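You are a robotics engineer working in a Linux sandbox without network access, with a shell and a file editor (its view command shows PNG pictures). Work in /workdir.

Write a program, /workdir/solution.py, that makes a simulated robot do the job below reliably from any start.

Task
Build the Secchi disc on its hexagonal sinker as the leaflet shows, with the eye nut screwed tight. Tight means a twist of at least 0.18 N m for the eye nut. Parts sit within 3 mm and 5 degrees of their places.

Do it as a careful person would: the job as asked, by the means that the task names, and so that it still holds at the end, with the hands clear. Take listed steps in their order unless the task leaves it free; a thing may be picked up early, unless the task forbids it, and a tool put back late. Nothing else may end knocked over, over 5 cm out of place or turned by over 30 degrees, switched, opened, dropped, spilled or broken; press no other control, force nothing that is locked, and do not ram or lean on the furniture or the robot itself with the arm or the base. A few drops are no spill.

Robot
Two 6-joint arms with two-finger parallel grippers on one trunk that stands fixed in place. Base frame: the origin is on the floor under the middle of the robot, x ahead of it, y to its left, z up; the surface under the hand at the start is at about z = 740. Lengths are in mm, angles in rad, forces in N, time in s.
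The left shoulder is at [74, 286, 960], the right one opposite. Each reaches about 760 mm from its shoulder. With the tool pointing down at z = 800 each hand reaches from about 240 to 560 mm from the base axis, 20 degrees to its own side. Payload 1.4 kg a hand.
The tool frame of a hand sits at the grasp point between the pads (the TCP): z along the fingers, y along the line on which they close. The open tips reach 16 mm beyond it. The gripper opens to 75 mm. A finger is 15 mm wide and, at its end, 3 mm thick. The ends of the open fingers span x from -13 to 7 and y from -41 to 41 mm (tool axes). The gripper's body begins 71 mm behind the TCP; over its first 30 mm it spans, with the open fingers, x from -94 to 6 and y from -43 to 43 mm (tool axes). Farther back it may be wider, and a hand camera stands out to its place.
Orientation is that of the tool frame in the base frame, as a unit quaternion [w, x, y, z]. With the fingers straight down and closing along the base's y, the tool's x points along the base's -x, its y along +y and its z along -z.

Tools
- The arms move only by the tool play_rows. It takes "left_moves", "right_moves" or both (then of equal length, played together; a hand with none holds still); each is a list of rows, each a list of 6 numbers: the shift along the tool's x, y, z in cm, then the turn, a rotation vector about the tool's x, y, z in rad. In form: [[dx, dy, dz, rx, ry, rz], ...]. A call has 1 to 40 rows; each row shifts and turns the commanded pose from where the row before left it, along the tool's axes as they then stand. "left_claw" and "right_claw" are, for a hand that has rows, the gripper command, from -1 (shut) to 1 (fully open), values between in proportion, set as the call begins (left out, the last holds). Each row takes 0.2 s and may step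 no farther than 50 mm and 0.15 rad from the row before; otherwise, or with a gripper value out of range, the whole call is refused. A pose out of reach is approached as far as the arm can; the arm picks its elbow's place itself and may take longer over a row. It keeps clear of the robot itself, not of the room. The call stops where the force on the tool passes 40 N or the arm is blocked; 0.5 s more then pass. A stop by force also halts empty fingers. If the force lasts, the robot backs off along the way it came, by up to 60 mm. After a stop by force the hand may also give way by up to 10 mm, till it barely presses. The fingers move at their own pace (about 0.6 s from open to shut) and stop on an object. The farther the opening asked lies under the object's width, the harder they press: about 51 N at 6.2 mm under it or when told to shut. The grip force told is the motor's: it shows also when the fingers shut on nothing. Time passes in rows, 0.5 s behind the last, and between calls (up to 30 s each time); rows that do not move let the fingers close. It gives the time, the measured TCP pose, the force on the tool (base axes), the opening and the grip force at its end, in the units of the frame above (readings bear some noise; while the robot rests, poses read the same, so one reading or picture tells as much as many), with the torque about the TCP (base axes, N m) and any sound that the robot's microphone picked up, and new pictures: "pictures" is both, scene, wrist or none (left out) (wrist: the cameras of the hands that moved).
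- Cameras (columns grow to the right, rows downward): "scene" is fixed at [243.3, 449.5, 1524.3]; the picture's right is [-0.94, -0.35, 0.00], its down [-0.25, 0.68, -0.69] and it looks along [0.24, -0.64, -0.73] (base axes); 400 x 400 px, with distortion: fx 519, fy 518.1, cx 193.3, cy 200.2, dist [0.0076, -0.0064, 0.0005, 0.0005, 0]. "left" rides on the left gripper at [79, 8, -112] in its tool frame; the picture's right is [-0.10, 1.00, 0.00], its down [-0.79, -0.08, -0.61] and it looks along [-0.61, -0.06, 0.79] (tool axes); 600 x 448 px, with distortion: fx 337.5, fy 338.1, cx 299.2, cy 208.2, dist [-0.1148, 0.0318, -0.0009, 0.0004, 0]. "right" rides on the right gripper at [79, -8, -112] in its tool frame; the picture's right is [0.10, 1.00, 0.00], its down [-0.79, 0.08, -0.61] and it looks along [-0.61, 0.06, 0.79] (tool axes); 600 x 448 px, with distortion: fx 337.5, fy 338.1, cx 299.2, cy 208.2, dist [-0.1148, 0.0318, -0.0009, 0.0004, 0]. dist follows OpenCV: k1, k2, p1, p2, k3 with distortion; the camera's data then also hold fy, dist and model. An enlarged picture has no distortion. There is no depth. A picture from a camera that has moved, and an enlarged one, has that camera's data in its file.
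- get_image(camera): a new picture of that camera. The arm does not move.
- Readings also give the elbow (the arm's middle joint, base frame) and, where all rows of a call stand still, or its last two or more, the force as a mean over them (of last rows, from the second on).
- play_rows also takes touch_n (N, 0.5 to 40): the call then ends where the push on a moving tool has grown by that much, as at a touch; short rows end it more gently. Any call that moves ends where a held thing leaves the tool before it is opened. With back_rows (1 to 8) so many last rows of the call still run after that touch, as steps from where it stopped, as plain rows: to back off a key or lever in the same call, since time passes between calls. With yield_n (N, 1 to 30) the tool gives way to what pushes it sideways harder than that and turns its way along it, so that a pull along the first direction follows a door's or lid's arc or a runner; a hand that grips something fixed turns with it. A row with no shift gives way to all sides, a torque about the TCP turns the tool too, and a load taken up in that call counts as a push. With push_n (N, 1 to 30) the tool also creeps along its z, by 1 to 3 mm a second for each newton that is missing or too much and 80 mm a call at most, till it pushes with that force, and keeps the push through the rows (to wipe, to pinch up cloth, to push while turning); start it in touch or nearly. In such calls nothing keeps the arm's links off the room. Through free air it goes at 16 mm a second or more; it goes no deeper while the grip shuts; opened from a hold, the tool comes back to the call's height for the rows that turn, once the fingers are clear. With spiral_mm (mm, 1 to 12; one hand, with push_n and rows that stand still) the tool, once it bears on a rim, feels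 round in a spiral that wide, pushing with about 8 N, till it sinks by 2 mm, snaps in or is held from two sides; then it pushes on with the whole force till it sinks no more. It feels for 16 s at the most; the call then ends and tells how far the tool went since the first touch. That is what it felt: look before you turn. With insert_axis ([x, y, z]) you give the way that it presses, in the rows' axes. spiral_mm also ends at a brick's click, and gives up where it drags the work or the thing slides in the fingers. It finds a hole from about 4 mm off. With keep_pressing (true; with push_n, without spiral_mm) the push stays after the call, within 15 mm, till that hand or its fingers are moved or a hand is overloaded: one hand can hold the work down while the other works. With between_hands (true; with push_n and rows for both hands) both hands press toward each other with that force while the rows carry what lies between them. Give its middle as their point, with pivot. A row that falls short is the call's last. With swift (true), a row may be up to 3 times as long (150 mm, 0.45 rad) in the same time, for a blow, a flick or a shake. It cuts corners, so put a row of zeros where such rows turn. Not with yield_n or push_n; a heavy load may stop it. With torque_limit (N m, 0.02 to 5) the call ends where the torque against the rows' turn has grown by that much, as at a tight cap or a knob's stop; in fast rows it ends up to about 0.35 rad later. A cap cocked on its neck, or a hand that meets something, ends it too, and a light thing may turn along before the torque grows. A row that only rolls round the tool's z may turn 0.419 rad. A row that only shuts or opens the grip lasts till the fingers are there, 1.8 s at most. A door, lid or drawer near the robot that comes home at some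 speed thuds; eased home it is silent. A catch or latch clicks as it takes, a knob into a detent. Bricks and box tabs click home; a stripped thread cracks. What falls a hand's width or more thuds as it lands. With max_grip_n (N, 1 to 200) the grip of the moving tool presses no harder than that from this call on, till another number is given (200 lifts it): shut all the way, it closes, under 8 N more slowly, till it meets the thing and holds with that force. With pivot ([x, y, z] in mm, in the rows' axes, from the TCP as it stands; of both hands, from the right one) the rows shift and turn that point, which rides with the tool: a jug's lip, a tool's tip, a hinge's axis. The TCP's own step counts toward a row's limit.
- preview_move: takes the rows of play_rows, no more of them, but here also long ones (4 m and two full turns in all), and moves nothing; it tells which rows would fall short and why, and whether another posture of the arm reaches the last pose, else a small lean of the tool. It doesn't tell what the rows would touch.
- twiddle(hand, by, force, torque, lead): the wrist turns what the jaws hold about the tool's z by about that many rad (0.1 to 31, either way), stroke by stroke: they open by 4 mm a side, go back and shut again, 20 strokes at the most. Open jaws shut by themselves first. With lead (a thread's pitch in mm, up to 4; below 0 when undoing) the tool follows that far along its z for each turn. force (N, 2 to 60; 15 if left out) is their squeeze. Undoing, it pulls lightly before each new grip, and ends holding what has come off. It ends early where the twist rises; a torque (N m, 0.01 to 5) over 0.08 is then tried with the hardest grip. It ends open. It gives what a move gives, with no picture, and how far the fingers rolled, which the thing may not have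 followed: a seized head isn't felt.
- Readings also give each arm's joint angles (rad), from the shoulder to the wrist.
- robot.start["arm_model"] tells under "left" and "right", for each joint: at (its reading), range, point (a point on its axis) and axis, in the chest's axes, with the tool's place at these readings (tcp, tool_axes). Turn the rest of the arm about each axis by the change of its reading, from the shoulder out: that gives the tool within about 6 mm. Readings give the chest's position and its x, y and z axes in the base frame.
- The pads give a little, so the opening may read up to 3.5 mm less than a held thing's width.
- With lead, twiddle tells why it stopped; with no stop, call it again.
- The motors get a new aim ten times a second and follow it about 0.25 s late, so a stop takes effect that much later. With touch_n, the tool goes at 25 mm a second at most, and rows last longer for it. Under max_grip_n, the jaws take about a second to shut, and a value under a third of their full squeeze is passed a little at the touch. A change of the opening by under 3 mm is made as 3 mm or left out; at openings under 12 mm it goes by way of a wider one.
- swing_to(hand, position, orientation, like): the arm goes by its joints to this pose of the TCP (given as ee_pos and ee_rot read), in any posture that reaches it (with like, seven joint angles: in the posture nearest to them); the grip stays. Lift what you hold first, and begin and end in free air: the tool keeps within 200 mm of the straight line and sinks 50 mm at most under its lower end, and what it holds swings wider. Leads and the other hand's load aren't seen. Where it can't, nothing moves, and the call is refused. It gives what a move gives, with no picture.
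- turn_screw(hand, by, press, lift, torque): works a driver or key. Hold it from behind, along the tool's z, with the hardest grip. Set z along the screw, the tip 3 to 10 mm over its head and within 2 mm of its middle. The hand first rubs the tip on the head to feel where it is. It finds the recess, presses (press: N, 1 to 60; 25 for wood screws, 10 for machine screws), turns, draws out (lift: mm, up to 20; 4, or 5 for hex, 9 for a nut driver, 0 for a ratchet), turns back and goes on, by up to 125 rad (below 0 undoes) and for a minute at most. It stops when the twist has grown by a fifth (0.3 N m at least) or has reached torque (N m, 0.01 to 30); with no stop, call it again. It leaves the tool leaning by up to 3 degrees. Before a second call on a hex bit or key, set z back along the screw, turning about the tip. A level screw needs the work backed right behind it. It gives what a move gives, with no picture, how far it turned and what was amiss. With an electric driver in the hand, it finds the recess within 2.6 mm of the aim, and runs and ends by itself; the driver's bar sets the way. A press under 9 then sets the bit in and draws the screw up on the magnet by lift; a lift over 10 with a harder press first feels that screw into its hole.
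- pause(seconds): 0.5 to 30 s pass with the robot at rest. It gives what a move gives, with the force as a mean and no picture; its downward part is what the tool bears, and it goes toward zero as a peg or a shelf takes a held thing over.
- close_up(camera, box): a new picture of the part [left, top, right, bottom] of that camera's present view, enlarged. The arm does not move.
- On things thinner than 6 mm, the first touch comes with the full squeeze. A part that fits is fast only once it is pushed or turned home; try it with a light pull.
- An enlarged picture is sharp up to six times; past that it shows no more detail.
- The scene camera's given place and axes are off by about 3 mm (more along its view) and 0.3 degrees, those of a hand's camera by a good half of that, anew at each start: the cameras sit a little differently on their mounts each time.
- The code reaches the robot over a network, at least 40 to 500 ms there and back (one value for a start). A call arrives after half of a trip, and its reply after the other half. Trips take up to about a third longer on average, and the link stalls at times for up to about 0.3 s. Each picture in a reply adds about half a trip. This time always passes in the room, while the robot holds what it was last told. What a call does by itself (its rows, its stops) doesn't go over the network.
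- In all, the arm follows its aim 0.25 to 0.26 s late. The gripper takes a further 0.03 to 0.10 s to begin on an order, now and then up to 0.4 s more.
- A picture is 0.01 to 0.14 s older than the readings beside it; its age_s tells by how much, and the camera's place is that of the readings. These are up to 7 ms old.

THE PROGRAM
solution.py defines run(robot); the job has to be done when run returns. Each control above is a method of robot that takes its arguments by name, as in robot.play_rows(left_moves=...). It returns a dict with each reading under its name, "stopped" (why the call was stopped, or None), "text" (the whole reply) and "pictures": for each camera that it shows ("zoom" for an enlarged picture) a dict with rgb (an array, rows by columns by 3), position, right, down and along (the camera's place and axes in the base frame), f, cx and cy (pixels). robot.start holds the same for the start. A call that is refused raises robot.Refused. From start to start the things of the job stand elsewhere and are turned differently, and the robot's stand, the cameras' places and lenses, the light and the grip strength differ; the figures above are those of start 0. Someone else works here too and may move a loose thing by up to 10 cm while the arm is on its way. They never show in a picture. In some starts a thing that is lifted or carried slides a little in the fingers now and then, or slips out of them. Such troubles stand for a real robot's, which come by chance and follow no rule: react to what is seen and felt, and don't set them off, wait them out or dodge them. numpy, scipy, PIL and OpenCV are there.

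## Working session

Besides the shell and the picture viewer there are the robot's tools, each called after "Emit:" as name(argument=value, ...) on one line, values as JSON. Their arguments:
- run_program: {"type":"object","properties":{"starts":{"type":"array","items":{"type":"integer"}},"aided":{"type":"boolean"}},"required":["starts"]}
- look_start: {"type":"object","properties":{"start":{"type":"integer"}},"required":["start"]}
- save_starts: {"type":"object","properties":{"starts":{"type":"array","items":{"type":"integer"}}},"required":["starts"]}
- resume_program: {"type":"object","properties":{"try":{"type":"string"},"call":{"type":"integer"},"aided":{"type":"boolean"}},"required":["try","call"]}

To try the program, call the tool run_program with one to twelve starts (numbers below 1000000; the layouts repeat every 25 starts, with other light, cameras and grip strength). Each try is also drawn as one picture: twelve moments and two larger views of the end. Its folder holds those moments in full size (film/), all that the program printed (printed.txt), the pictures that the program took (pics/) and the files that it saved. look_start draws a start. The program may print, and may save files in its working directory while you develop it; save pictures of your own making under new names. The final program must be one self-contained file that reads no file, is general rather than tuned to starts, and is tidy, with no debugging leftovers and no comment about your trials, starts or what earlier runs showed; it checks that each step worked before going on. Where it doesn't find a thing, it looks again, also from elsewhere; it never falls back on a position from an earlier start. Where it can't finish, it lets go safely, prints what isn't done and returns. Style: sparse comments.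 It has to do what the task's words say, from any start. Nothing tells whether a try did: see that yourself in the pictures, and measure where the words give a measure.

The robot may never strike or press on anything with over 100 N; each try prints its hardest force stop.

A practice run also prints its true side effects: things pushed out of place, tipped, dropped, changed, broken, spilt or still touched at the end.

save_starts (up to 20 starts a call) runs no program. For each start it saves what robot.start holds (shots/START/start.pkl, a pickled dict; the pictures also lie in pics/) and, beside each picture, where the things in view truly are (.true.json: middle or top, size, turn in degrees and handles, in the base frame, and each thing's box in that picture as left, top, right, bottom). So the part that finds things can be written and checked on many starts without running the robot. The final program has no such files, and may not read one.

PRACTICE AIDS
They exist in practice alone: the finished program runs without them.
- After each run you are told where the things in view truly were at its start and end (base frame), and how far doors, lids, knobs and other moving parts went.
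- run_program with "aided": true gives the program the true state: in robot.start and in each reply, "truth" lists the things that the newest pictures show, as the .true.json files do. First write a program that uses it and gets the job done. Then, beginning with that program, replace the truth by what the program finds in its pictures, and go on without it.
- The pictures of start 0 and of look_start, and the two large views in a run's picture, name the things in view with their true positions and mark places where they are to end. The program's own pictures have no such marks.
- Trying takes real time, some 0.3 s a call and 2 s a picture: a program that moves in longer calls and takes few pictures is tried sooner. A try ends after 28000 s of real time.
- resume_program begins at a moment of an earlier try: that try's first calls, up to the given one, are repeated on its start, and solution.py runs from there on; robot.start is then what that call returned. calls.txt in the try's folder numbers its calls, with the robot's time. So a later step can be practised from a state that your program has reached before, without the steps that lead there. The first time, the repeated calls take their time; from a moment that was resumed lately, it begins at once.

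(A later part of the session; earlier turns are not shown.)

```bash
cd /workdir; cat dev/kin.py dev/cam.py dev/fit.py
```

```text
from collections import namedtuple
from functools import lru_cache
from itertools import product

import numpy as np
import cv2
from scipy.optimize import minimize
from scipy.spatial.transform import Rotation as Rot

UP = np.array([0.0, 0.0, 1.0])
Q_LOW = np.array([-2.583, -1.535, 0.035, -1.535, 0.035, -2.059])
Q_HIGH = np.array([3.019, 2.059, 3.054, 1.535, 3.106, 2.059])
UPPER, FORE, FORE_BEND = 264.0, np.hypot(245.0, 60.0), np.arctan2(60.0, 245.0)


def rot(v):
    return cv2.Rodrigues(np.asarray(v, float).reshape(3))[0]


def rotvec(R):
    return Rot.from_matrix(R).as_rotvec()


def unit(v):
    v = np.asarray(v, float)
    return v / np.linalg.norm(v)


def wrap(a):
    return (a + np.pi) % (2 * np.pi) - np.pi


def yaw_of(R):
    return np.arctan2(R[1, 0], R[0, 0])


def rx(a):
    c, s = np.cos(a), np.sin(a)
    return np.array([[1, 0, 0], [0, c, -s], [0, s, c]])


def ry(a):
    c, s = np.cos(a), np.sin(a)
    return np.array([[c, 0, s], [0, 1, 0], [-s, 0, c]])


def rz(a):
    c, s = np.cos(a), np.sin(a)
    return np.array([[c, -s, 0], [s, c, 0], [0, 0, 1]])


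DOWN = np.diag([-1.0, 1.0, -1.0])


def tool_rot(yaw, lean=0.0, bank=0.0):
    """Fingers down, leaning by `lean` toward the heading `yaw`."""
    return rz(yaw) @ rx(bank) @ ry(-lean) @ DOWN


def forward(side, q):
    """TCP, tool axes, joint points and joint axes; side is +1 (left) or -1 (right)."""
    R = rz(-side * q[0])
    base = np.array([60.0, 300.0 * side, 960.0])
    shoulder = base + 20 * R[:, 0]
    pitch = R[:, 1]
    R = R @ ry(q[1])
    elbow = shoulder + R @ [0, 0, UPPER]
    R = R @ ry(q[2] - np.pi / 2)
    wrist = elbow + R @ [245.0, 0, 60.0]
    R = R @ ry(q[3] - np.pi / 2)
    knuckle = wrist + R @ [0, 0, -74.0]
    swivel = side * R[:, 0]
    R = R @ rx(side * (q[4] - np.pi / 2))
    roll = side * R[:, 2]
    R = R @ rz(side * q[5])
    tcp = knuckle + R @ [-44.0, 0, -166.3]
    points = np.array([base, shoulder, elbow, wrist, knuckle, knuckle])
    axes = np.array([-side * UP, pitch, pitch, pitch, swivel, roll])
    return tcp, R @ DOWN, points, axes


def inverse(side, p, R):
    """Elbow-up joint angles and the spare reach in mm (below 0: out of reach)."""
    knuckle = p - 44.0 * R[:, 0] - 166.3 * R[:, 2] - [60.0, 300.0 * side, 960.0]
    az = np.arctan2(knuckle[1], knuckle[0])
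    A = rz(-az)
    k, L = A @ knuckle, A @ R @ DOWN
    tilt = np.arctan2(L[0, 2], L[2, 2])
    swivel = -np.arcsin(np.clip(L[1, 2], -1, 1))
    M = rx(-swivel) @ ry(-tilt) @ L
    r, h = k[0] + 74 * np.sin(tilt) - 20, k[2] + 74 * np.cos(tilt)
    d = np.hypot(r, h)
    bend = np.arccos(np.clip((d * d - UPPER ** 2 - FORE ** 2) / (2 * UPPER * FORE), -1, 1))
    q1 = np.arctan2(r, h) - np.arctan2(FORE * np.sin(bend), UPPER + FORE * np.cos(bend))
    q2 = bend + FORE_BEND
    q = np.array([-side * az, q1, q2, wrap(tilt + np.pi - q1 - q2), np.pi / 2 + side * swivel,
                  side * np.arctan2(M[1, 0], M[0, 0])])
    return q, UPPER + FORE - d


class View:
    """A picture with its camera; the columns of R are the camera's right, down and along."""

    def __init__(self, pic):
        self.rgb = np.ascontiguousarray(pic['rgb'])
        self.h, self.w = self.rgb.shape[:2]
        self.t = np.array(pic['position'], float)
        u, _, vt = np.linalg.svd(np.array([pic['right'], pic['down'], pic['along']], float).T)
        self.R = u @ vt
        self.f = np.array([pic['f'], pic.get('fy', pic['f'])], float)
        self.c = np.array([pic['cx'], pic['cy']], float)
        self.dist = np.array(pic.get('dist', np.zeros(5)), float)
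        self.smooth = cv2.GaussianBlur(self.rgb.astype(np.float32), (0, 0), 0.8)
        self.hidden = np.zeros((self.h, self.w), np.uint8)

    def pixels(self, C):
        """Pixels of points given in the camera's axes."""
        z = np.maximum(C[..., 2], 1.0)
        x, y = C[..., 0] / z, C[..., 1] / z
        k1, k2, p1, p2, _ = self.dist
        r2 = np.minimum(x * x + y * y, 2.0)
        g = 1 + k1 * r2 + k2 * r2 * r2
        xd = x * g + 2 * p1 * x * y + p2 * (r2 + 2 * x * x)
        yd = y * g + p1 * (r2 + 2 * y * y) + 2 * p2 * x * y
        return np.stack([xd, yd], -1) * self.f + self.c

    def project(self, X):
        return self.pixels((np.asarray(X, float) - self.t) @ self.R)

    def rays(self, uv):
        uv = np.asarray(uv, float)
        ones = np.ones_like(uv[..., :1])
        xy = (uv - self.c) / self.f
        for _ in range(8 if self.dist.any() else 0):
            xy = xy + (uv - self.pixels(np.concatenate([xy, ones], -1))) / self.f
        return np.concatenate([xy, ones], -1) @ self.R.T

    def on_level(self, uv, z):
        d = self.rays(uv)
        return self.t + d * ((z - self.t[2]) / np.minimum(d[..., 2:], -1e-6))

    def sees(self, X, margin=3):
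        """Which points lie in the picture, clear of what is marked as hidden."""
        C = (np.asarray(X, float) - self.t) @ self.R
        u, v = np.moveaxis(np.rint(np.clip(self.pixels(C), -1e4, 1e4)).astype(int), -1, 0)
        ok = (C[..., 2] > 20) & (u >= margin) & (u < self.w - margin) & (v >= margin) & (v < self.h - margin)
        return ok & (self.hidden[np.clip(v, 0, self.h - 1), np.clip(u, 0, self.w - 1)] == 0)

    def hide(self, X, grow=0, mask=None, value=1):
        """Marks the convex hull of these points as hidden, or paints it into another mask."""
        X, mask = np.asarray(X, float), self.hidden if mask is None else mask
        X = X[(X - self.t) @ self.R[:, 2] > 10]
        if len(X) > 2:
            hull = cv2.convexHull(np.rint(np.clip(self.project(X), -2e4, 2e4)).astype(np.int32))
            cv2.fillConvexPoly(mask, hull, value)
            if grow:
                cv2.polylines(mask, [hull], True, value, 2 * grow)

    def scale(self, X):
        """Pixels to a millimetre at this point."""
        return self.f[0] / max((X - self.t) @ self.R[:, 2], 20.0)


def sample(image, uv):
    """Bilinear values of an image at an (n, m, 2) array of pixels."""
    uv = uv.astype(np.float32)
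    return cv2.remap(image, uv[..., 0], uv[..., 1], cv2.INTER_LINEAR, borderMode=cv2.BORDER_REPLICATE)


# An edge model is an array of rows: point, tangent, inward direction, colour that grows inward.
PLAIN = np.zeros(3)
GREEN = np.array([-0.9, 0.8, 0.1])
RED = np.array([0.8, -0.6, -0.2])
YELLOW = np.array([0.55, 0.25, -0.8])
DARK = np.array([-0.33, -0.33, -0.33])


def edge_rows(P, T, inward=PLAIN, cue=PLAIN):
    return np.concatenate([np.broadcast_to(a, P.shape) for a in (P, T, inward, cue)], 1)


def line(a, b, n, inward=PLAIN, cue=PLAIN):
    a, b = np.asarray(a, float), np.asarray(b, float)
    return edge_rows(a + np.linspace(0.08, 0.92, n)[:, None] * (b - a), unit(b - a), inward, cue)


def compass(n):
    a = (np.arange(n) + 0.5) * 2 * np.pi / n
    return np.stack([np.cos(a), np.sin(a), 0 * a], 1)


def cylinder(eye, r, z0, z1, n, cue=PLAIN, creases=True):
    """The outline of an upright cylinder, and the near half of the rim that faces the eye."""
    e = compass(n)
    near = e @ eye > r
    out = []
    for z, facing, inward in ((z1, eye[2] > z1, -UP), (z0, eye[2] < z0, UP)):
        P, T = r * e + z * UP, np.cross(UP, e)
        out.append(edge_rows(P, T, -e if facing else inward, cue)[near != facing])
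        if facing and creases:
            out.append(edge_rows(P, T)[near])
    d = np.hypot(eye[0], eye[1])
    for s in (-1, 1) if d > r else ():
        side = rz(s * np.arccos(r / d)) @ [eye[0] / d, eye[1] / d, 0]
        out.append(line(r * side + z0 * UP, r * side + z1 * UP, max(2, min(n, int(n * (z1 - z0) / r / 6))), -side, cue))
    return np.concatenate(out)


def prism(eye, r, z0, z1, foot):
    """The edges of a hexagonal prism with two corners on the x axis."""
    V = [rz(i * np.pi / 3) @ [r, 0, 0] for i in range(7)]
    facing = [(V[i] + V[i + 1]) @ (eye - V[i]) > 0 for i in range(6)]
    out = []
    for i in range(6):
        if facing[i] or not foot:
            out.append(line(V[i] + z1 * UP, V[i + 1] + z1 * UP, 10))
        if facing[i] or facing[i - 1]:
            out.append(line(V[i] + z0 * UP, V[i] + z1 * UP, 5))
        if facing[i] and foot:
            out.append(line(V[i] + z0 * UP, V[i + 1] + z0 * UP, 10, UP, -GREEN))
    return np.concatenate(out)


def moved(E, R, t):
    return np.concatenate([E[:, :3] @ R.T + t, E[:, 3:6] @ R.T, E[:, 6:9] @ R.T, E[:, 9:]], 1)


def lengths(view, E):
    """How much of each edge's length is left when the camera sees it aslant."""
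    sight = E[:, :3] - view.t
    return np.linalg.norm(np.cross(E[:, 3:6], sight), axis=1) / np.linalg.norm(sight, axis=1)


def edge_profiles(view, E, steps):
    """Pixels, normals and edge strengths along the normals, for edges given in the base frame."""
    uv = view.project(E[:, :3])
    along = view.project(E[:, :3] + 0.1 * E[:, 3:6]) - uv
    along /= np.maximum(np.linalg.norm(along, axis=1), 1e-9)[:, None]
    normal = along[:, ::-1] * [1, -1]
    inward = view.project(E[:, :3] + 0.1 * E[:, 6:9]) - uv
    normal[(normal * inward).sum(1) < 0] *= -1
    at = uv[:, None] + np.r_[steps[0] - 1, steps[0] - 0.5, steps, steps[-1] + 0.5, steps[-1] + 1][:, None] * normal[:, None]
    colour = sum(sample(view.smooth, at + k * along[:, None]) for k in (-1.5, 0, 1.5)) / 3
    change, mean = (colour[:, 4:] - colour[:, :-4]) / 2, (colour[:, 4:] + colour[:, :-4]) / 2
    plain = np.linalg.norm(change, axis=2) / 1.7
    growth = change / (mean + 20)
    tint = 1.9 * np.einsum('nkc,nc->nk', growth, E[:, 9:]) / (np.linalg.norm(growth, axis=2) + 1e-6)
    return uv, normal, plain * np.where(E[:, 9:].any(1)[:, None], np.clip(tint, 0, 1.5), 1)


def find_edges(view, E, reach):
    """The best edge pixel within reach of each model point, its normal and a weight."""
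    steps = np.arange(-reach - 1, reach + 1.1, 0.5)
    uv, normal, s = edge_profiles(view, E, steps)
    peak = np.zeros(s.shape, bool)
    peak[:, 1:-1] = (s[:, 1:-1] >= s[:, :-2]) & (s[:, 1:-1] > s[:, 2:])
    merit = peak * s / (s + 8) * np.exp(-0.5 * (steps / (0.8 * reach)) ** 2)
    n, k = np.arange(len(s)), np.clip(merit.argmax(1), 1, len(steps) - 2)
    a, b, c = s[n, k - 1], s[n, k], s[n, k + 1]
    offset = steps[k] + np.clip(0.25 * (a - c) / np.minimum(a - 2 * b + c, -1e-6), -0.5, 0.5)
    return uv + offset[:, None] * normal, normal, np.clip((b * peak[n, k] - 1.5) / 4, 0, 1)


class Fit:
    """Fits a rigid shape to the edges in some views.

    x is the turn about the origin and the shift from the first guess (R, t), with prior covariance `cov`;
    `reaches` are the search distances in mm. `support` is the share of the model that lies on edges, and `evidence`
    the length that does, less the length that doesn't.
    """

    def __init__(self, views, shape, R, t, cov, reaches, start=None):
        cov = np.diag(np.square(cov)) if np.ndim(cov) == 1 else cov
        prior = np.linalg.inv(cov)
        self.x = np.zeros(6) if start is None else np.array(start, float)
        self.cov, self.support, self.count = cov, 0.0, 0
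        for reach in reaches:
            self.R, self.t = rot(self.x[:3]) @ R, t + self.x[3:]
            found = [self.match(v, shape, reach) for v in views]
            found = [f for f in found if f is not None]
            if not found:
                self.support, self.count = 0.0, 0
                break
            r, J, weight, spread, fine, length = (np.concatenate(k) for k in zip(*found))
            dx = np.zeros(6)
            for c in (2.5, 1.8, 1.3, 1, 1):
                w = weight / (1 + ((r + J @ dx) / (c * spread)) ** 2) ** 2 / (1.5 * spread) ** 2
                H = J.T @ (J * w[:, None]) + prior
                dx = -np.linalg.solve(H, J.T @ (w * r) + prior @ self.x)
            self.x = self.x + dx
            self.cov, self.count = np.linalg.inv(H), length.sum()
            self.support = float(length @ (weight * (np.abs(r + J @ dx) < fine)) / self.count)
        self.R, self.t, self.evidence = rot(self.x[:3]) @ R, t + self.x[3:], (2 * self.support - 1) * self.count

    def match(self, view, shape, reach):
        E = moved(shape((view.t - self.t) @ self.R), self.R, self.t)
        E = E[view.sees(E[:, :3])]
        if len(E) < 4:
            return None
        P = E[:, :3]
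        scale = view.f[0] / np.median((P - view.t) @ view.R[:, 2])
        pixels = float(np.clip(np.rint(reach * scale), 2, 45))
        seen, normal, weight = find_edges(view, E, pixels)
        uv = view.project(P)
        grad = np.stack([((view.project(P + 0.01 * e) - uv) * normal).sum(1) / 0.01 for e in np.eye(3)], 1)
        J = np.concatenate([np.cross(P - self.t, grad), grad], 1)
        ones = np.ones(len(P))
        return ((uv - seen) * normal).sum(1), J, weight, max(0.6, pixels / 4) * ones, max(0.9, 0.35 * scale) * ones, lengths(view, E)


def search(view, shape, poses, span):
    """Slides the shape over the picture by up to `span` mm in each pose; gives (merit, R, t, new pixel of t), best first."""
    k = min(1.0, 1.3 / view.scale(poses[0][1]))
    small = cv2.resize(view.smooth, None, fx=k, fy=k, interpolation=cv2.INTER_AREA)
    gx, gy = (cv2.Sobel(small, cv2.CV_32F, *d) / 8 for d in ((1, 0), (0, 1)))
    field = (np.square(gx + 1j * gy).sum(2) / ((gx * gx + gy * gy).sum(2) + SAT))
    field = cv2.GaussianBlur(np.dstack([field.real, field.imag]).astype(np.float32), (0, 0), 1.0)
    n = int(np.ceil(span * k * view.scale(poses[0][1]) / 1.5))
    shifts = 1.5 * np.mgrid[-n:n + 1, -n:n + 1].reshape(2, -1).T
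    out = []
    for R, t in poses:
        E = moved(shape((view.t - t) @ R), R, t)
        E = E[view.sees(E[:, :3])]
        if len(E) > 12:
            uv = view.project(E[:, :3])
            along = (view.project(E[:, :3] + 0.1 * E[:, 3:6]) - uv) @ [1, 1j]
            across = -np.square(along / np.maximum(np.abs(along), 1e-9))
            seen, length = sample(field, (uv + 0.5) * k - 0.5 + shifts[:, None]), lengths(view, E)
            merit = (seen[..., 0] * across.real + seen[..., 1] * across.imag - BASE) @ length
            out.append((merit.max(), R, t, view.project(t) + shifts[merit.argmax()] / k))
    return sorted(out, key=lambda item: -item[0])


def hunt(view, shape, poses, span, cov, place=None, best=None):
    """Fits the shape from the likeliest poses, then from turns of the best fit for as long as that helps.

    `place` gives the point on a pixel's ray at which a pose starts; without it, the pose keeps its distance.
    """
    for again in range(4):
        known = best
        for _, R, t, uv in search(view, shape, poses, span)[:TOP]:
            t = place(R, t, uv) if place else view.t + view.rays(uv) * ((t - view.t) @ view.R[:, 2])
            fit = Fit([view], shape, R, t, cov, (3, 2, 1.5, 1, 0.7, 0.5))
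            if best is None or fit.evidence > best.evidence + 3:
                best = fit
        if best is None or not 0.3 < best.support < 0.85 or (again and best is known):
            break
        poses, span = [(rot(v) @ best.R, best.t) for v in 0.2 * np.mgrid[-1:2, -1:2, -2:3].reshape(3, -1).T], 7
    return best
```

```bash
cd /workdir; cat dev/shapes.py dev/parts.py dev/arm.py
```

```text
# Places count from the foot of the sinker's socket, in the board's axes: x toward the leaflet, y toward the stand.
BOARD_TOP, TABLE, WALL_X = 748.0, -8.0, 250.0
LEAFLET_X, LEAFLET_HALF, LEAFLET_SLOPE = 120.0, 255.0, 0.48
BOARD_AT, BOARD_HALF = np.array([0.0, 50.0, 0.0]), np.array([105.0, 265.0])
STAND_AT, STAND_R, STAND_H, PIN_H = np.array([0.0, 210.0, 0.0]), 30.0, 16.0, 26.0
SOCKET_R, SOCKET_H, HEX_R, HEX_H, STUD_R, STUD_H = 39.3, 14.0, 28.9, 30.0, 3.9, 87.0
FINGER_BACK = np.array([(22.5, -47.0), (11.1, -20.0), (7.2, -10.0), (5.6, 0.0), (3.1, 13.7)])
FINGER_SLANT = np.array([(-46.1, -42.0), (-17.9, 0.0), (-5.9, 14.0)])
FINGER_CORNER, CAMERA_AT, PAD_GIVE = np.array([6.0, 0.0, 16.0]), np.array([79.0, 0.0, -112.0]), 1.75


def finger_edges(gap):
    out = []
    for s in (-1, 1):
        back = [(6, s * (gap / 2 + y), z) for y, z in FINGER_BACK]
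        slant = [(x, s * gap / 2, z) for x, z in FINGER_SLANT]
        out += [line(a, b, n, [0, -s, 0], DARK) for a, b, n in zip(back, back[1:], (12, 4, 5, 7))]
        out += [line(a, b, n, [0, s, 0], DARK) for a, b, n in zip(slant, slant[1:], (12, 7))]
        out.append(line((6, s * (gap / 2 + 1.8), 15.2), (6, s * (gap / 2 + 0.6), 15.2), 2, -UP, DARK))
    return np.concatenate(out)


def hand_hulls(gap):
    """Convex pieces that cover what a hand's camera sees of the hand, in tool axes."""
    hulls = [[(x, y, z) for x in (-94, 8) for y in (-64, 64) for z in (-60, -100)]]
    for s in (-1, 1):
        for part in (((6, 0, 16), (6, 3, 16), (-6, 0, 16), (-26, 0, -10), (6, 7.5, -10), (6, 0, -10)),
                     ((-26, 0, -10), (6, 7.5, -10), (6, 0, -10), (-70, 0, -70), (6, 26, -52), (6, 26, -70), (6, 0, -70))):
            hulls.append([(x, s * (gap / 2 + y), z) for x, y, z in part])
    return [np.array(h, float) for h in hulls]


@lru_cache(None)
def hand_balls(gap):
    """Rows of x, y, z and radius that outline the hand, in tool axes; the fingers' have no radius."""
    out = []
    for z in (16, 12, 8, 4, 0, -5, -10, -17, -25, -35, -47, -58):
        thick, front = np.interp(z, *FINGER_BACK.T[::-1]), np.interp(z, *FINGER_SLANT.T[::-1])
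        for x in np.linspace(front, 6, 5):
            out += [(x, s * (gap / 2 + y), z, 0) for s in (-1, 1) for y in (0, np.interp(x, (front, 6), (3, thick)))]
    out += [(x, y, -76, 14) for x in (-80, -56, -32, -8) for y in (-52, -26, 0, 26, 52)]
    out += [(x, 0, -110, 12) for x in (15, 32, 50)]
    return np.array(out + [(*CAMERA_AT, 28), (-44, 0, -130, 50), (-44, 0, -190, 60)], float)


def column_depth(P, r, z0, z1, flat=None):
    """Signed distance to an upright cylinder, or to a column whose sideways distance is `flat`."""
    a = np.hypot(P[..., 0], P[..., 1]) - r if flat is None else flat
    b = np.abs(P[..., 2] - (z0 + z1) / 2) - (z1 - z0) / 2
    return np.minimum(np.maximum(a, b), 0) + np.hypot(np.maximum(a, 0), np.maximum(b, 0))


def off_board(P):
    return (np.abs(P[..., :2] - BOARD_AT[:2]) - BOARD_HALF).max(-1)


def floor_depth(P):
    return np.minimum(P[..., 2] - TABLE, column_depth(P, 0, -50, 0, off_board(P)))


def backdrop_depth(P):
    leaflet = (LEAFLET_X + LEAFLET_SLOPE * (P[..., 2] - TABLE) - P[..., 0]) / np.hypot(1, LEAFLET_SLOPE)
    return np.minimum(np.maximum(leaflet, np.abs(P[..., 1]) - LEAFLET_HALF), WALL_X + 0.3 * P[..., 2] - P[..., 0])


def stand_depth(P):
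    return column_depth(P - STAND_AT, STAND_R, -20, STAND_H)


def fixture_depth(P):
    across = np.abs(P @ compass(6).T).max(-1)
    return np.min([column_depth(P, 0, -20, SOCKET_H, across - 0.866 * SOCKET_R), column_depth(P, 0, 0, HEX_H, across - 0.866 * HEX_R),
                   column_depth(P, STUD_R, 0, STUD_H), stand_depth(P), column_depth(P - STAND_AT, 4, 0, PIN_H), backdrop_depth(P)], 0)


def unhidden(P, eye, depth):
    """Which points the eye sees past a body that lies close to them."""
    toward = (eye - P) / np.linalg.norm(eye - P, axis=1)[:, None]
    return depth(P[:, None] + np.arange(0, 46, 2.0)[:, None] * toward[:, None]).min(1) > -0.75


def drum(r, z0, z1, n=16):
    return np.concatenate([r * compass(n) + z * UP for z in (z0, z1)])


def board_edges(eye):
    V = [BOARD_AT + np.r_[BOARD_HALF * k, 0] for k in ((1, 1), (-1, 1), (-1, -1), (1, -1), (1, 1))]
    out = []
    for a, b in zip(V, V[1:]):
        inward = np.cross(UP, unit(b - a))
        shift = 0.45 * inward + (-6.8 if inward @ (eye - a) < 0 else -1.2) * UP
        out.append(line(a + shift, b + shift, int(np.linalg.norm(b - a) / 6), inward, GREEN))
    return np.concatenate(out)


def stud_edges(eye, z0):
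    side = unit(np.cross(UP, eye)) * STUD_R
    return np.concatenate([line(s * side + z0 * UP, s * side + (STUD_H - 2) * UP, 16) for s in (-1, 1)])


def sinker_edges(eye):
    return np.concatenate([prism(eye, SOCKET_R, 0, SOCKET_H, True), prism(eye, HEX_R, SOCKET_H, HEX_H - 0.7, False)])


class Part:
    """A part with its pose (R, t), which rides with the hand that holds it; t is None while it isn't found."""
    hand, pose, last_seen, steady = None, (np.eye(3), None), None, False

    @property
    def R(self):
        return self.pose[0] if self.hand is None else self.hand.R @ self.pose[0]

    @property
    def t(self):
        return self.pose[1] if self.hand is None else self.hand.p + self.hand.R @ self.pose[1]

    def put(self, R, t, hand=None):
        self.hand, self.pose = hand, (R, t) if hand is None else (hand.R.T @ R, (t - hand.p) @ hand.R)

    def lose(self):
        self.last_seen = self.t
        self.put(np.eye(3), None)

    def sole(self):
        """The mouth of its hole, whose axis is the part's z."""
        return self.t - self.foot * self.R[:, 2]

    def mouth(self):
        """That mouth in the axes of the hand that holds it."""
        return self.pose[1] - self.foot * self.pose[0][:, 2]

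    def distance(self, P):
        return self.depth((P - self.t) @ self.R)

    def outline(self):
        return self.skin @ self.R.T + self.t

    def placed_edges(self, eye):
        return moved(self.edges((eye - self.t) @ self.R), self.R, self.t)

    def grasps(self):
        """Axes (y: closing, z: up), middle, depth of the finger corners under it, and width of each grasp."""
        return [(self.R @ rz(a), self.t, self.bite, self.width) for a in np.radians(np.arange(0, 360, 10))]


class Ring(Part):
    def __init__(self, name, r, height, cue, force):
        self.name, self.r, self.height, self.cue, self.force = name, r, height, cue, force
        self.foot, self.width, self.bite, self.size = height / 2, 2 * r, height / 2 - 1.2, r + 2
        self.skin = drum(r, -self.foot, self.foot)

    def edges(self, eye):
        E = cylinder(eye, self.r - 0.1, 0.15 - self.foot, self.foot - 0.15, 60, self.cue)
        if self.hand is not None and self.cue is RED:
            across = self.pose[0][1]
            E[:, :3] -= max(0, 1 - (self.hand.gap + PAD_GIVE) / self.width) * np.outer(E[:, :3] @ across, across)
        return E

    def depth(self, P):
        return column_depth(P, self.r, -self.foot, self.foot)

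    def rests(self, X):
        """The axes and heights with which it may lie at X, a point on the surface under it."""
        poses = [(np.eye(3), X[2] + self.foot)]
        if X[2] < 1 and -8 < off_board(X) < self.r + 8:
            poses += [(rot(0.4 * e), 2.0) for e in compass(8) @ rz(np.pi / 8)]
        if fixture_depth(X + 8 * UP) < self.r:
            poses += [(rot(a * e), X[2] + self.foot + a * self.r) for e in compass(8) for a in (0.5, 0.9)]
        return poses

    def signs(self, view):
        r, g, b = np.moveaxis(view.smooth + 8, -1, 0)
        return (g < 0.56 * r) & (b > 0.62 * g) if self.cue is RED else (b < 0.55 * g) & (g < 1.05 * r) & (g > 0.5 * r)


class Disc(Part):
    name, r, plate, hub, height, foot, force = 'disc', 100.0, 6.0, 14.0, 20.0, 13.0, 200
    width, bite, size = 2 * hub, 5.0, 105.0
    face, steady = plate - foot, True
    skin = np.concatenate([drum(r, -foot, face, 40), drum(r / 2, -foot, face), drum(hub, -foot, height - foot)])

    def edges(self, eye):
        out = [cylinder(eye, self.r - 0.2, -self.foot, self.face, 90, creases=False), cylinder(eye, self.hub, self.face, self.height - self.foot - 0.2, 24)]
        for i in range(4 if eye[2] > self.face + 15 else 0):
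            A, dark = rz(i * np.pi / 2), (-1) ** i
            out.append(line(A @ [22, 0.3 * dark, self.face], A @ [self.r, 0.3 * dark, self.face], 10, A @ [0, dark, 0], DARK))
        return np.concatenate(out)

    def depth(self, P):
        return np.minimum(column_depth(P, self.r, -self.foot, self.face), column_depth(P, self.hub, -self.foot, self.height - self.foot))

    def crossing(self, eye, D):
        """How many times D lies from the eye to the disc's face, infinite where the ray misses it."""
        eye, D = (eye - self.t) @ self.R, D @ self.R
        k = (self.face - 2 - eye[2]) / np.where(np.abs(D[..., 2]) < 1e-9, 1e-9, D[..., 2])
        hit = eye + k[..., None] * D
        return np.where((k > 0) & (np.hypot(hit[..., 0], hit[..., 1]) < self.r + 3), k, np.inf)

    def rests(self, X):
        ways = [(np.zeros(3), 0), (np.zeros(3), STAND_H)] + [(0.22 * e, 0.22 * self.r) for e in compass(6)]
        return [(rot(v) @ rz(a), X[2] + self.foot + z) for v, z in ways for a in np.arange(0, np.pi, 0.2)]

    def signs(self, view):
        return view.smooth.max(2) < 0.38 * np.percentile(view.smooth[..., 1], 90)


class Nut(Part):
    """The origin is the middle of its eye, which lies in its x-z plane."""
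    name, boss, boss_h, foot, eye_r, wire, force = 'eye nut', 12.0, 12.8, 31.0, 13.8, 3.95, 30
    width, size, height, lying_tilt = 2 * (eye_r + wire), 34.0, foot + eye_r + wire, 1.815
    skin = np.concatenate([drum(boss, -foot, boss_h - foot), drum(eye_r + wire - 1, 1 - wire, wire - 1)[:, [0, 2, 1]]])

    def edges(self, eye):
        e = compass(40)[:, [0, 2, 1]]
        C, T = self.eye_r * e, np.cross([0, 1, 0], e)
        out = np.cross(T, eye - C)
        out /= np.linalg.norm(out, axis=1)[:, None]
        E = np.concatenate([edge_rows(C + self.wire * out, T, -out), edge_rows(C - self.wire * out, T, out),
                            cylinder(eye, self.boss, -self.foot, self.boss_h - self.foot, 40)])
        return E[unhidden(E[:, :3], eye, self.depth)]

    def depth(self, P):
        wire = np.hypot(np.hypot(P[..., 0], P[..., 2]) - self.eye_r, P[..., 1]) - self.wire
        return np.minimum(wire, column_depth(P, self.boss, -self.foot, self.boss_h + 1.4 - self.foot))

    def rests(self, X):
        tilts = self.lying_tilt + np.array([0, -0.26, 0.22] if X[2] < 1 and abs(off_board(X)) < 40 else [0])
        poses = [(rz(a) @ rx(tilt), X[2] + 7.3) for a in np.radians(np.arange(0, 360, 10)) for tilt in tilts]
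        return poses + [(rz(a), X[2] + self.foot) for a in np.radians(np.arange(0, 180, 20))]

    def signs(self, view):
        grey = np.log(view.smooth.mean(2) + 25)
        return np.hypot(cv2.Sobel(grey, cv2.CV_32F, 1, 0), cv2.Sobel(grey, cv2.CV_32F, 0, 1)) > 0.42

    def stands(self):
        return self.R[2, 2] > 0.9

    def grasps(self):
        """Across the eye; as it lies, also aslant and end to end."""
        holds = [(self.R @ ry(a)[:, 0], self.t, self.width) for a in ((0,) if self.stands() else (0, -0.3, 0.3, -0.6, 0.6))]
        if abs(self.R[2, 2]) < 0.5:
            holds.append((unit(self.R[:, 2] * [1, 1, 0]), self.t - 8 * self.R[:, 2] * [1, 1, 0], self.height + 1))
        out = []
        for y, middle, width in holds:
            z = unit(UP - y * y[2])
            out += [(np.stack([np.cross(s * y, z), s * y, z], 1), middle, 10 if self.stands() else 6, width) for s in (-1, 1)]
        return out


# What the motors don't tell: joint offsets, tilt and height of the arm's foot, give under weight, play in the first joint,
# link lengths, the hand's seat on the wrist, four errors that pass as the arm moves, and the board's place and turn.
ERROR_SIZE = np.r_[0.002, 0.025, 0.025, 0.04, 0.05, 0.03, 0.012, 0.012, 6, 0.002, 0.004, 0.012, 0.012, 0.0007,
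                   1.5, 1.5, 0.004, 0.004, 0.004, 1.5, 1.5, 1.5, 0.0015, 0.6, 0.6, 0.5, 30, 30, 0.06]
BOARD = slice(26, 29)
PLAY = 0.0017
VIEW_NOISE = np.array([0.002, 0.002, 0.002, 0.2, 0.2, 0.2])
STILL = [0.0] * 6
EMPTY = 4.5  # fingers that shut further than this hold nothing


def true_pose(side, q, play, error):
    """The tool's pose in the board's axes."""
    p, R, points, axes = forward(side, q)
    centres = ((points[1] + points[2]) / 2, (points[2] + points[3]) / 2, points[4], p - 30 * R[:, 0] - 95 * R[:, 2])
    moments = np.array([1.2, 1.0, 0.85, 0.65])[:, None] * centres
    q = q + error[:6]
    q[0] += error[22] - play * (PLAY + error[13])
    for j in range(1, 5):
        arm = moments[j - 1:].sum(0) - (3.7, 2.5, 1.5, 0.65)[j - 1] * points[j]
        q[j] += error[8 + j] * 0.00981 * (axes[j, 1] * arm[0] - axes[j, 0] * arm[1])
    p, R, points, _ = forward(side, q)
    p = p + error[14] * (points[2] - points[1]) / UPPER + error[15] * (points[3] - points[2]) / FORE + R @ error[19:22]
    tilt, (x, y, turn) = rot([error[6], error[7], 0]), error[BOARD]
    p = points[0] + tilt @ (p - points[0]) + error[23:26] - [x, y, BOARD_TOP - error[8]]
    return rz(-turn) @ p, rz(-turn) @ tilt @ R @ rot(error[16:19])


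class Arm:
    """One arm. Its poses are true ones: what the motors read, corrected by what its camera has seen."""

    def __init__(self, robot, name):
        self.robot, self.name, self.side = robot, name, 1 if name == 'left' else -1
        self.error, self.cov = np.zeros(len(ERROR_SIZE)), np.diag(ERROR_SIZE ** 2)
        self.q, self.play, self.mount = None, 0.0, np.zeros(3)
        self.note(robot.start)
        self.aim, self.home = self.read, inverse(self.side, np.array([250, 430 * self.side, 980.0]), DOWN)[0]

    def note(self, reply):
        w, x, y, z = reply[self.name + '_ee_rot']
        self.read = np.array(reply[self.name + '_ee_pos'], float), Rot.from_quat([x, y, z, w]).as_matrix()
        q = inverse(self.side, *self.read)[0]
        joints = np.delete(reply[self.name + '_joint angles'], 2)
        if np.abs(q - joints).max() > 0.02:
            q = joints
        if self.q is not None:
            keep = np.ones(len(ERROR_SIZE))
            keep[22], keep[23:26] = np.exp(-abs(q[0] - self.q[0]) / 0.01), np.exp(-np.linalg.norm(q - self.q) / 0.8)
            self.error = self.error * keep
            self.cov = self.cov * np.outer(keep, keep) + np.diag((1 - keep ** 2) * ERROR_SIZE ** 2)
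            self.play = self.play_at(q)
        self.q, self.reply = q, reply
        self.gap = float(reply[self.name + '_finger_gap'])
        self.twist = float(reply[self.name + '_ft_torque'][2])
        self.force = np.array(reply[self.name + '_force'], float)  # dbg
        self.p, self.R = true_pose(self.side, self.q, self.play, self.error)

    def play_at(self, q):
        return float(np.clip(self.play + (q[0] - self.q[0]) / PLAY, -1, 1))

    def to_base(self, p, R):
        x, y, turn = self.error[BOARD]
        return rz(turn) @ p + [x, y, BOARD_TOP], rz(turn) @ R

    def reading_for(self, p, R, rounds=4):
        """The pose that the motors read when the hand truly stands at (p, R)."""
        rp, rR = p, R = self.to_base(p, R)
        for _ in range(rounds):
            q = inverse(self.side, rp, rR)[0]
            fp, fR = forward(self.side, q)[:2]
            tp, tR = self.to_base(*true_pose(self.side, q, self.play_at(q), self.error))
            rp, rR = p + fp - tp, R @ tR.T @ fR
        return rp, rR

    def send(self, aims, step=25.0, turn=0.1, gap=None, rest=0, **options):
        """Plays straight lines through these motor poses; returns why it was stopped, if it was."""
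        rows, (p0, R0) = [], self.aim
        for p, R in aims:
            v = rotvec(R0.T @ R)
            n = int(max(1, np.ceil(np.linalg.norm(p - p0) / step), np.ceil(np.linalg.norm(v) / turn)))
            rows += [np.r_[(p - p0) @ R0 @ rot(v * i / n) / (10 * n), v / n].tolist() for i in range(n)]
            p0, R0 = p, R
        rows += [STILL] * rest
        if gap is not None:
            options[self.name + '_claw'] = float(np.clip(gap / 37.5 - 1, -1, 1))
        for i in range(0, len(rows), 40):
            self.note(self.robot.play_rows(**{self.name + '_moves': rows[i:i + 40]}, **options))
            if self.reply['stopped']:
                self.aim = self.read
                return self.reply['stopped']
        astray = np.linalg.norm(p0 - self.read[0]) > 30 or np.linalg.norm(rotvec(R0.T @ self.read[1])) > 0.15
        self.aim = self.read if astray else (p0, R0)
        return None

    def go(self, p, R=None, **options):
        return self.send([self.reading_for(p, self.R if R is None else R)], **options)

    def swing(self, stops, **options):
        """Goes through these joint angles, each joint at an even pace."""
        aims, q0 = [], inverse(self.side, *self.aim)[0]
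        for q in stops:
            n = int(np.ceil(np.abs(q - q0).max() / 0.06)) + 1
            aims += [forward(self.side, q0 + (q - q0) * (i + 1) / n)[:2] for i in range(n)]
            q0 = q
        return self.send(aims, step=45, turn=0.14, **options)

    def joints_for(self, p, R):
        return inverse(self.side, *self.reading_for(p, R))[0]

    def nudge(self, p, R, gain=1.0, **options):
        """Moves by what the hand lacks of (p, R), so that sag and friction are made up for."""
        rp, rR = self.reading_for(p, R)
        shift, turn = gain * (rp - self.read[0]), np.min(gain) * rotvec(rR @ self.read[1].T)
        return self.send([(self.aim[0] + shift, rot(turn) @ self.aim[1])], **options)

    def miss(self, p, R, point):
        """What a point of the tool lacks of its place at the pose (p, R)."""
        return p + R @ point - self.p - self.R @ point

    def settle(self, p, R, across, height, point=FINGER_CORNER, tries=10):
        """Nudges until a point of the tool is this close to its place."""
        for _ in range(tries):
            x, y, z = self.miss(p, R, point)
            if (np.hypot(x, y) < across and abs(z) < height) or self.nudge(p, R, 0.75, step=8):
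                break

    def lower(self, p, R, step, point=FINGER_CORNER):
        """Comes straight down on a pose in shrinking steps; stops where the hand sinks no more."""
        idle, above = 0.0, -self.miss(p, R, point)[2]
        while above > 0.7 and idle < 13 and self.gap > EMPTY:
            down, sideways = np.clip(0.7 * above, 1.3 + 0.15 * idle, step), 0.6 * (idle < 8)
            if self.nudge(p + (above - down) * UP, R, (sideways, sideways, 1), step=4):
                break
            expected, above = above - down, -self.miss(p, R, point)[2]
            idle = max(0.0, idle + above - expected)
            log('down', self.p + self.R @ point, self.aim[0] - self.read[0], self.force, round(idle, 1), self.gap)  # dbg

    def lift(self, height, step):
        """Goes straight up, however the arm sags under a load."""
        p, R = self.p + height * UP, self.R
        for _ in range(int(height / step) + 5):
            if self.p[2] > p[2] - 6 or self.nudge(np.r_[p[:2], min(self.p[2] + step, p[2])], R, step=6):
                break

    def sag(self):
        """How far the joints lag behind their aims."""
        return inverse(self.side, *self.aim)[0] - self.q

    def bearing(self, X):
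        """The heading from the arm's foot to X."""
        x, y, _ = self.to_base(np.asarray(X, float), DOWN)[0] - [60, 300 * self.side, 0]
        return np.arctan2(y, x) - self.error[BOARD][2]

    def grip(self, gap, force=200):
        return self.send([], gap=gap, rest=2, max_grip_n=force)

    def adopt(self, pic):
        """Gives a picture of this hand's camera the hand's true pose, and masks the hand in it."""
        view = View(pic)
        p, R = self.read
        view.R, view.t = self.R @ R.T @ view.R, self.p + self.R @ ((view.t - p) @ R + self.mount)
        for hull in hand_hulls(self.gap):
            view.hide(hull @ self.R.T + self.p, 2)
        return view

    def look(self):
        return self.robot.get_image(camera=self.name)['pictures'][self.name]

    def zoom(self, X, radius):
        """An enlarged picture of the ball round X."""
        X, size = (X - self.p) @ self.R, np.array([self.lens.w, self.lens.h])
        half = np.clip(radius * self.lens.scale(X) / self.lens.h, 1 / 12, 1 / 2) * size
        centre = np.clip(self.lens.project(X), half, size - half)
        box = [int(round(k)) for k in np.r_[centre - half, centre + half]]
        return self.robot.close_up(camera=self.name, box=box)['pictures']['zoom']

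    def find_mount(self, pic):
        """Measures where the camera sits by the fingers that it sees."""
        self.mount = np.zeros(3)
        view = self.adopt(pic)
        view.R, view.t = self.R.T @ view.R, (view.t - self.p) @ self.R
        view.hidden[:] = 0
        fit = Fit([view], lambda eye: finger_edges(self.gap), np.eye(3), np.zeros(3), [1e-5] * 3 + [1.5] * 3, (4, 3, 2, 1, 1))
        if fit.support > 0.45:
            self.mount = -fit.t
        view.t = view.t + self.mount
        self.lens = view
        log('mount', self.name, self.mount, round(fit.support, 2))  # dbg

    def doubt(self, slid=0.0):
        """How the board seems to turn and shift for each error, the covariance of that, and the errors' own."""
        A = np.zeros((6, len(ERROR_SIZE)))
        for i, h in enumerate(0.02 * ERROR_SIZE):
            p, R = true_pose(self.side, self.q, self.play, self.error + h * np.eye(len(ERROR_SIZE))[i])
            back = self.R @ R.T
            A[:, i] = np.r_[rotvec(back), self.p - back @ p] / h
        cov = self.cov.copy()
        cov[BOARD, BOARD] += np.diag(np.square(slid * ERROR_SIZE[BOARD]))
        S = A @ cov @ A.T
        return A, S + np.diag(VIEW_NOISE ** 2 + 0.002 * np.diag(S)), cov

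    def learn(self, fit, A, S, cov):
        K = cov @ A.T @ np.linalg.inv(S)
        self.cov = cov - K @ (S - fit.cov) @ K.T
        self.correct(self.error + K @ fit.x)

    def correct(self, error):
        self.error = error
        self.p, self.R = true_pose(self.side, self.q, self.play, error)
```

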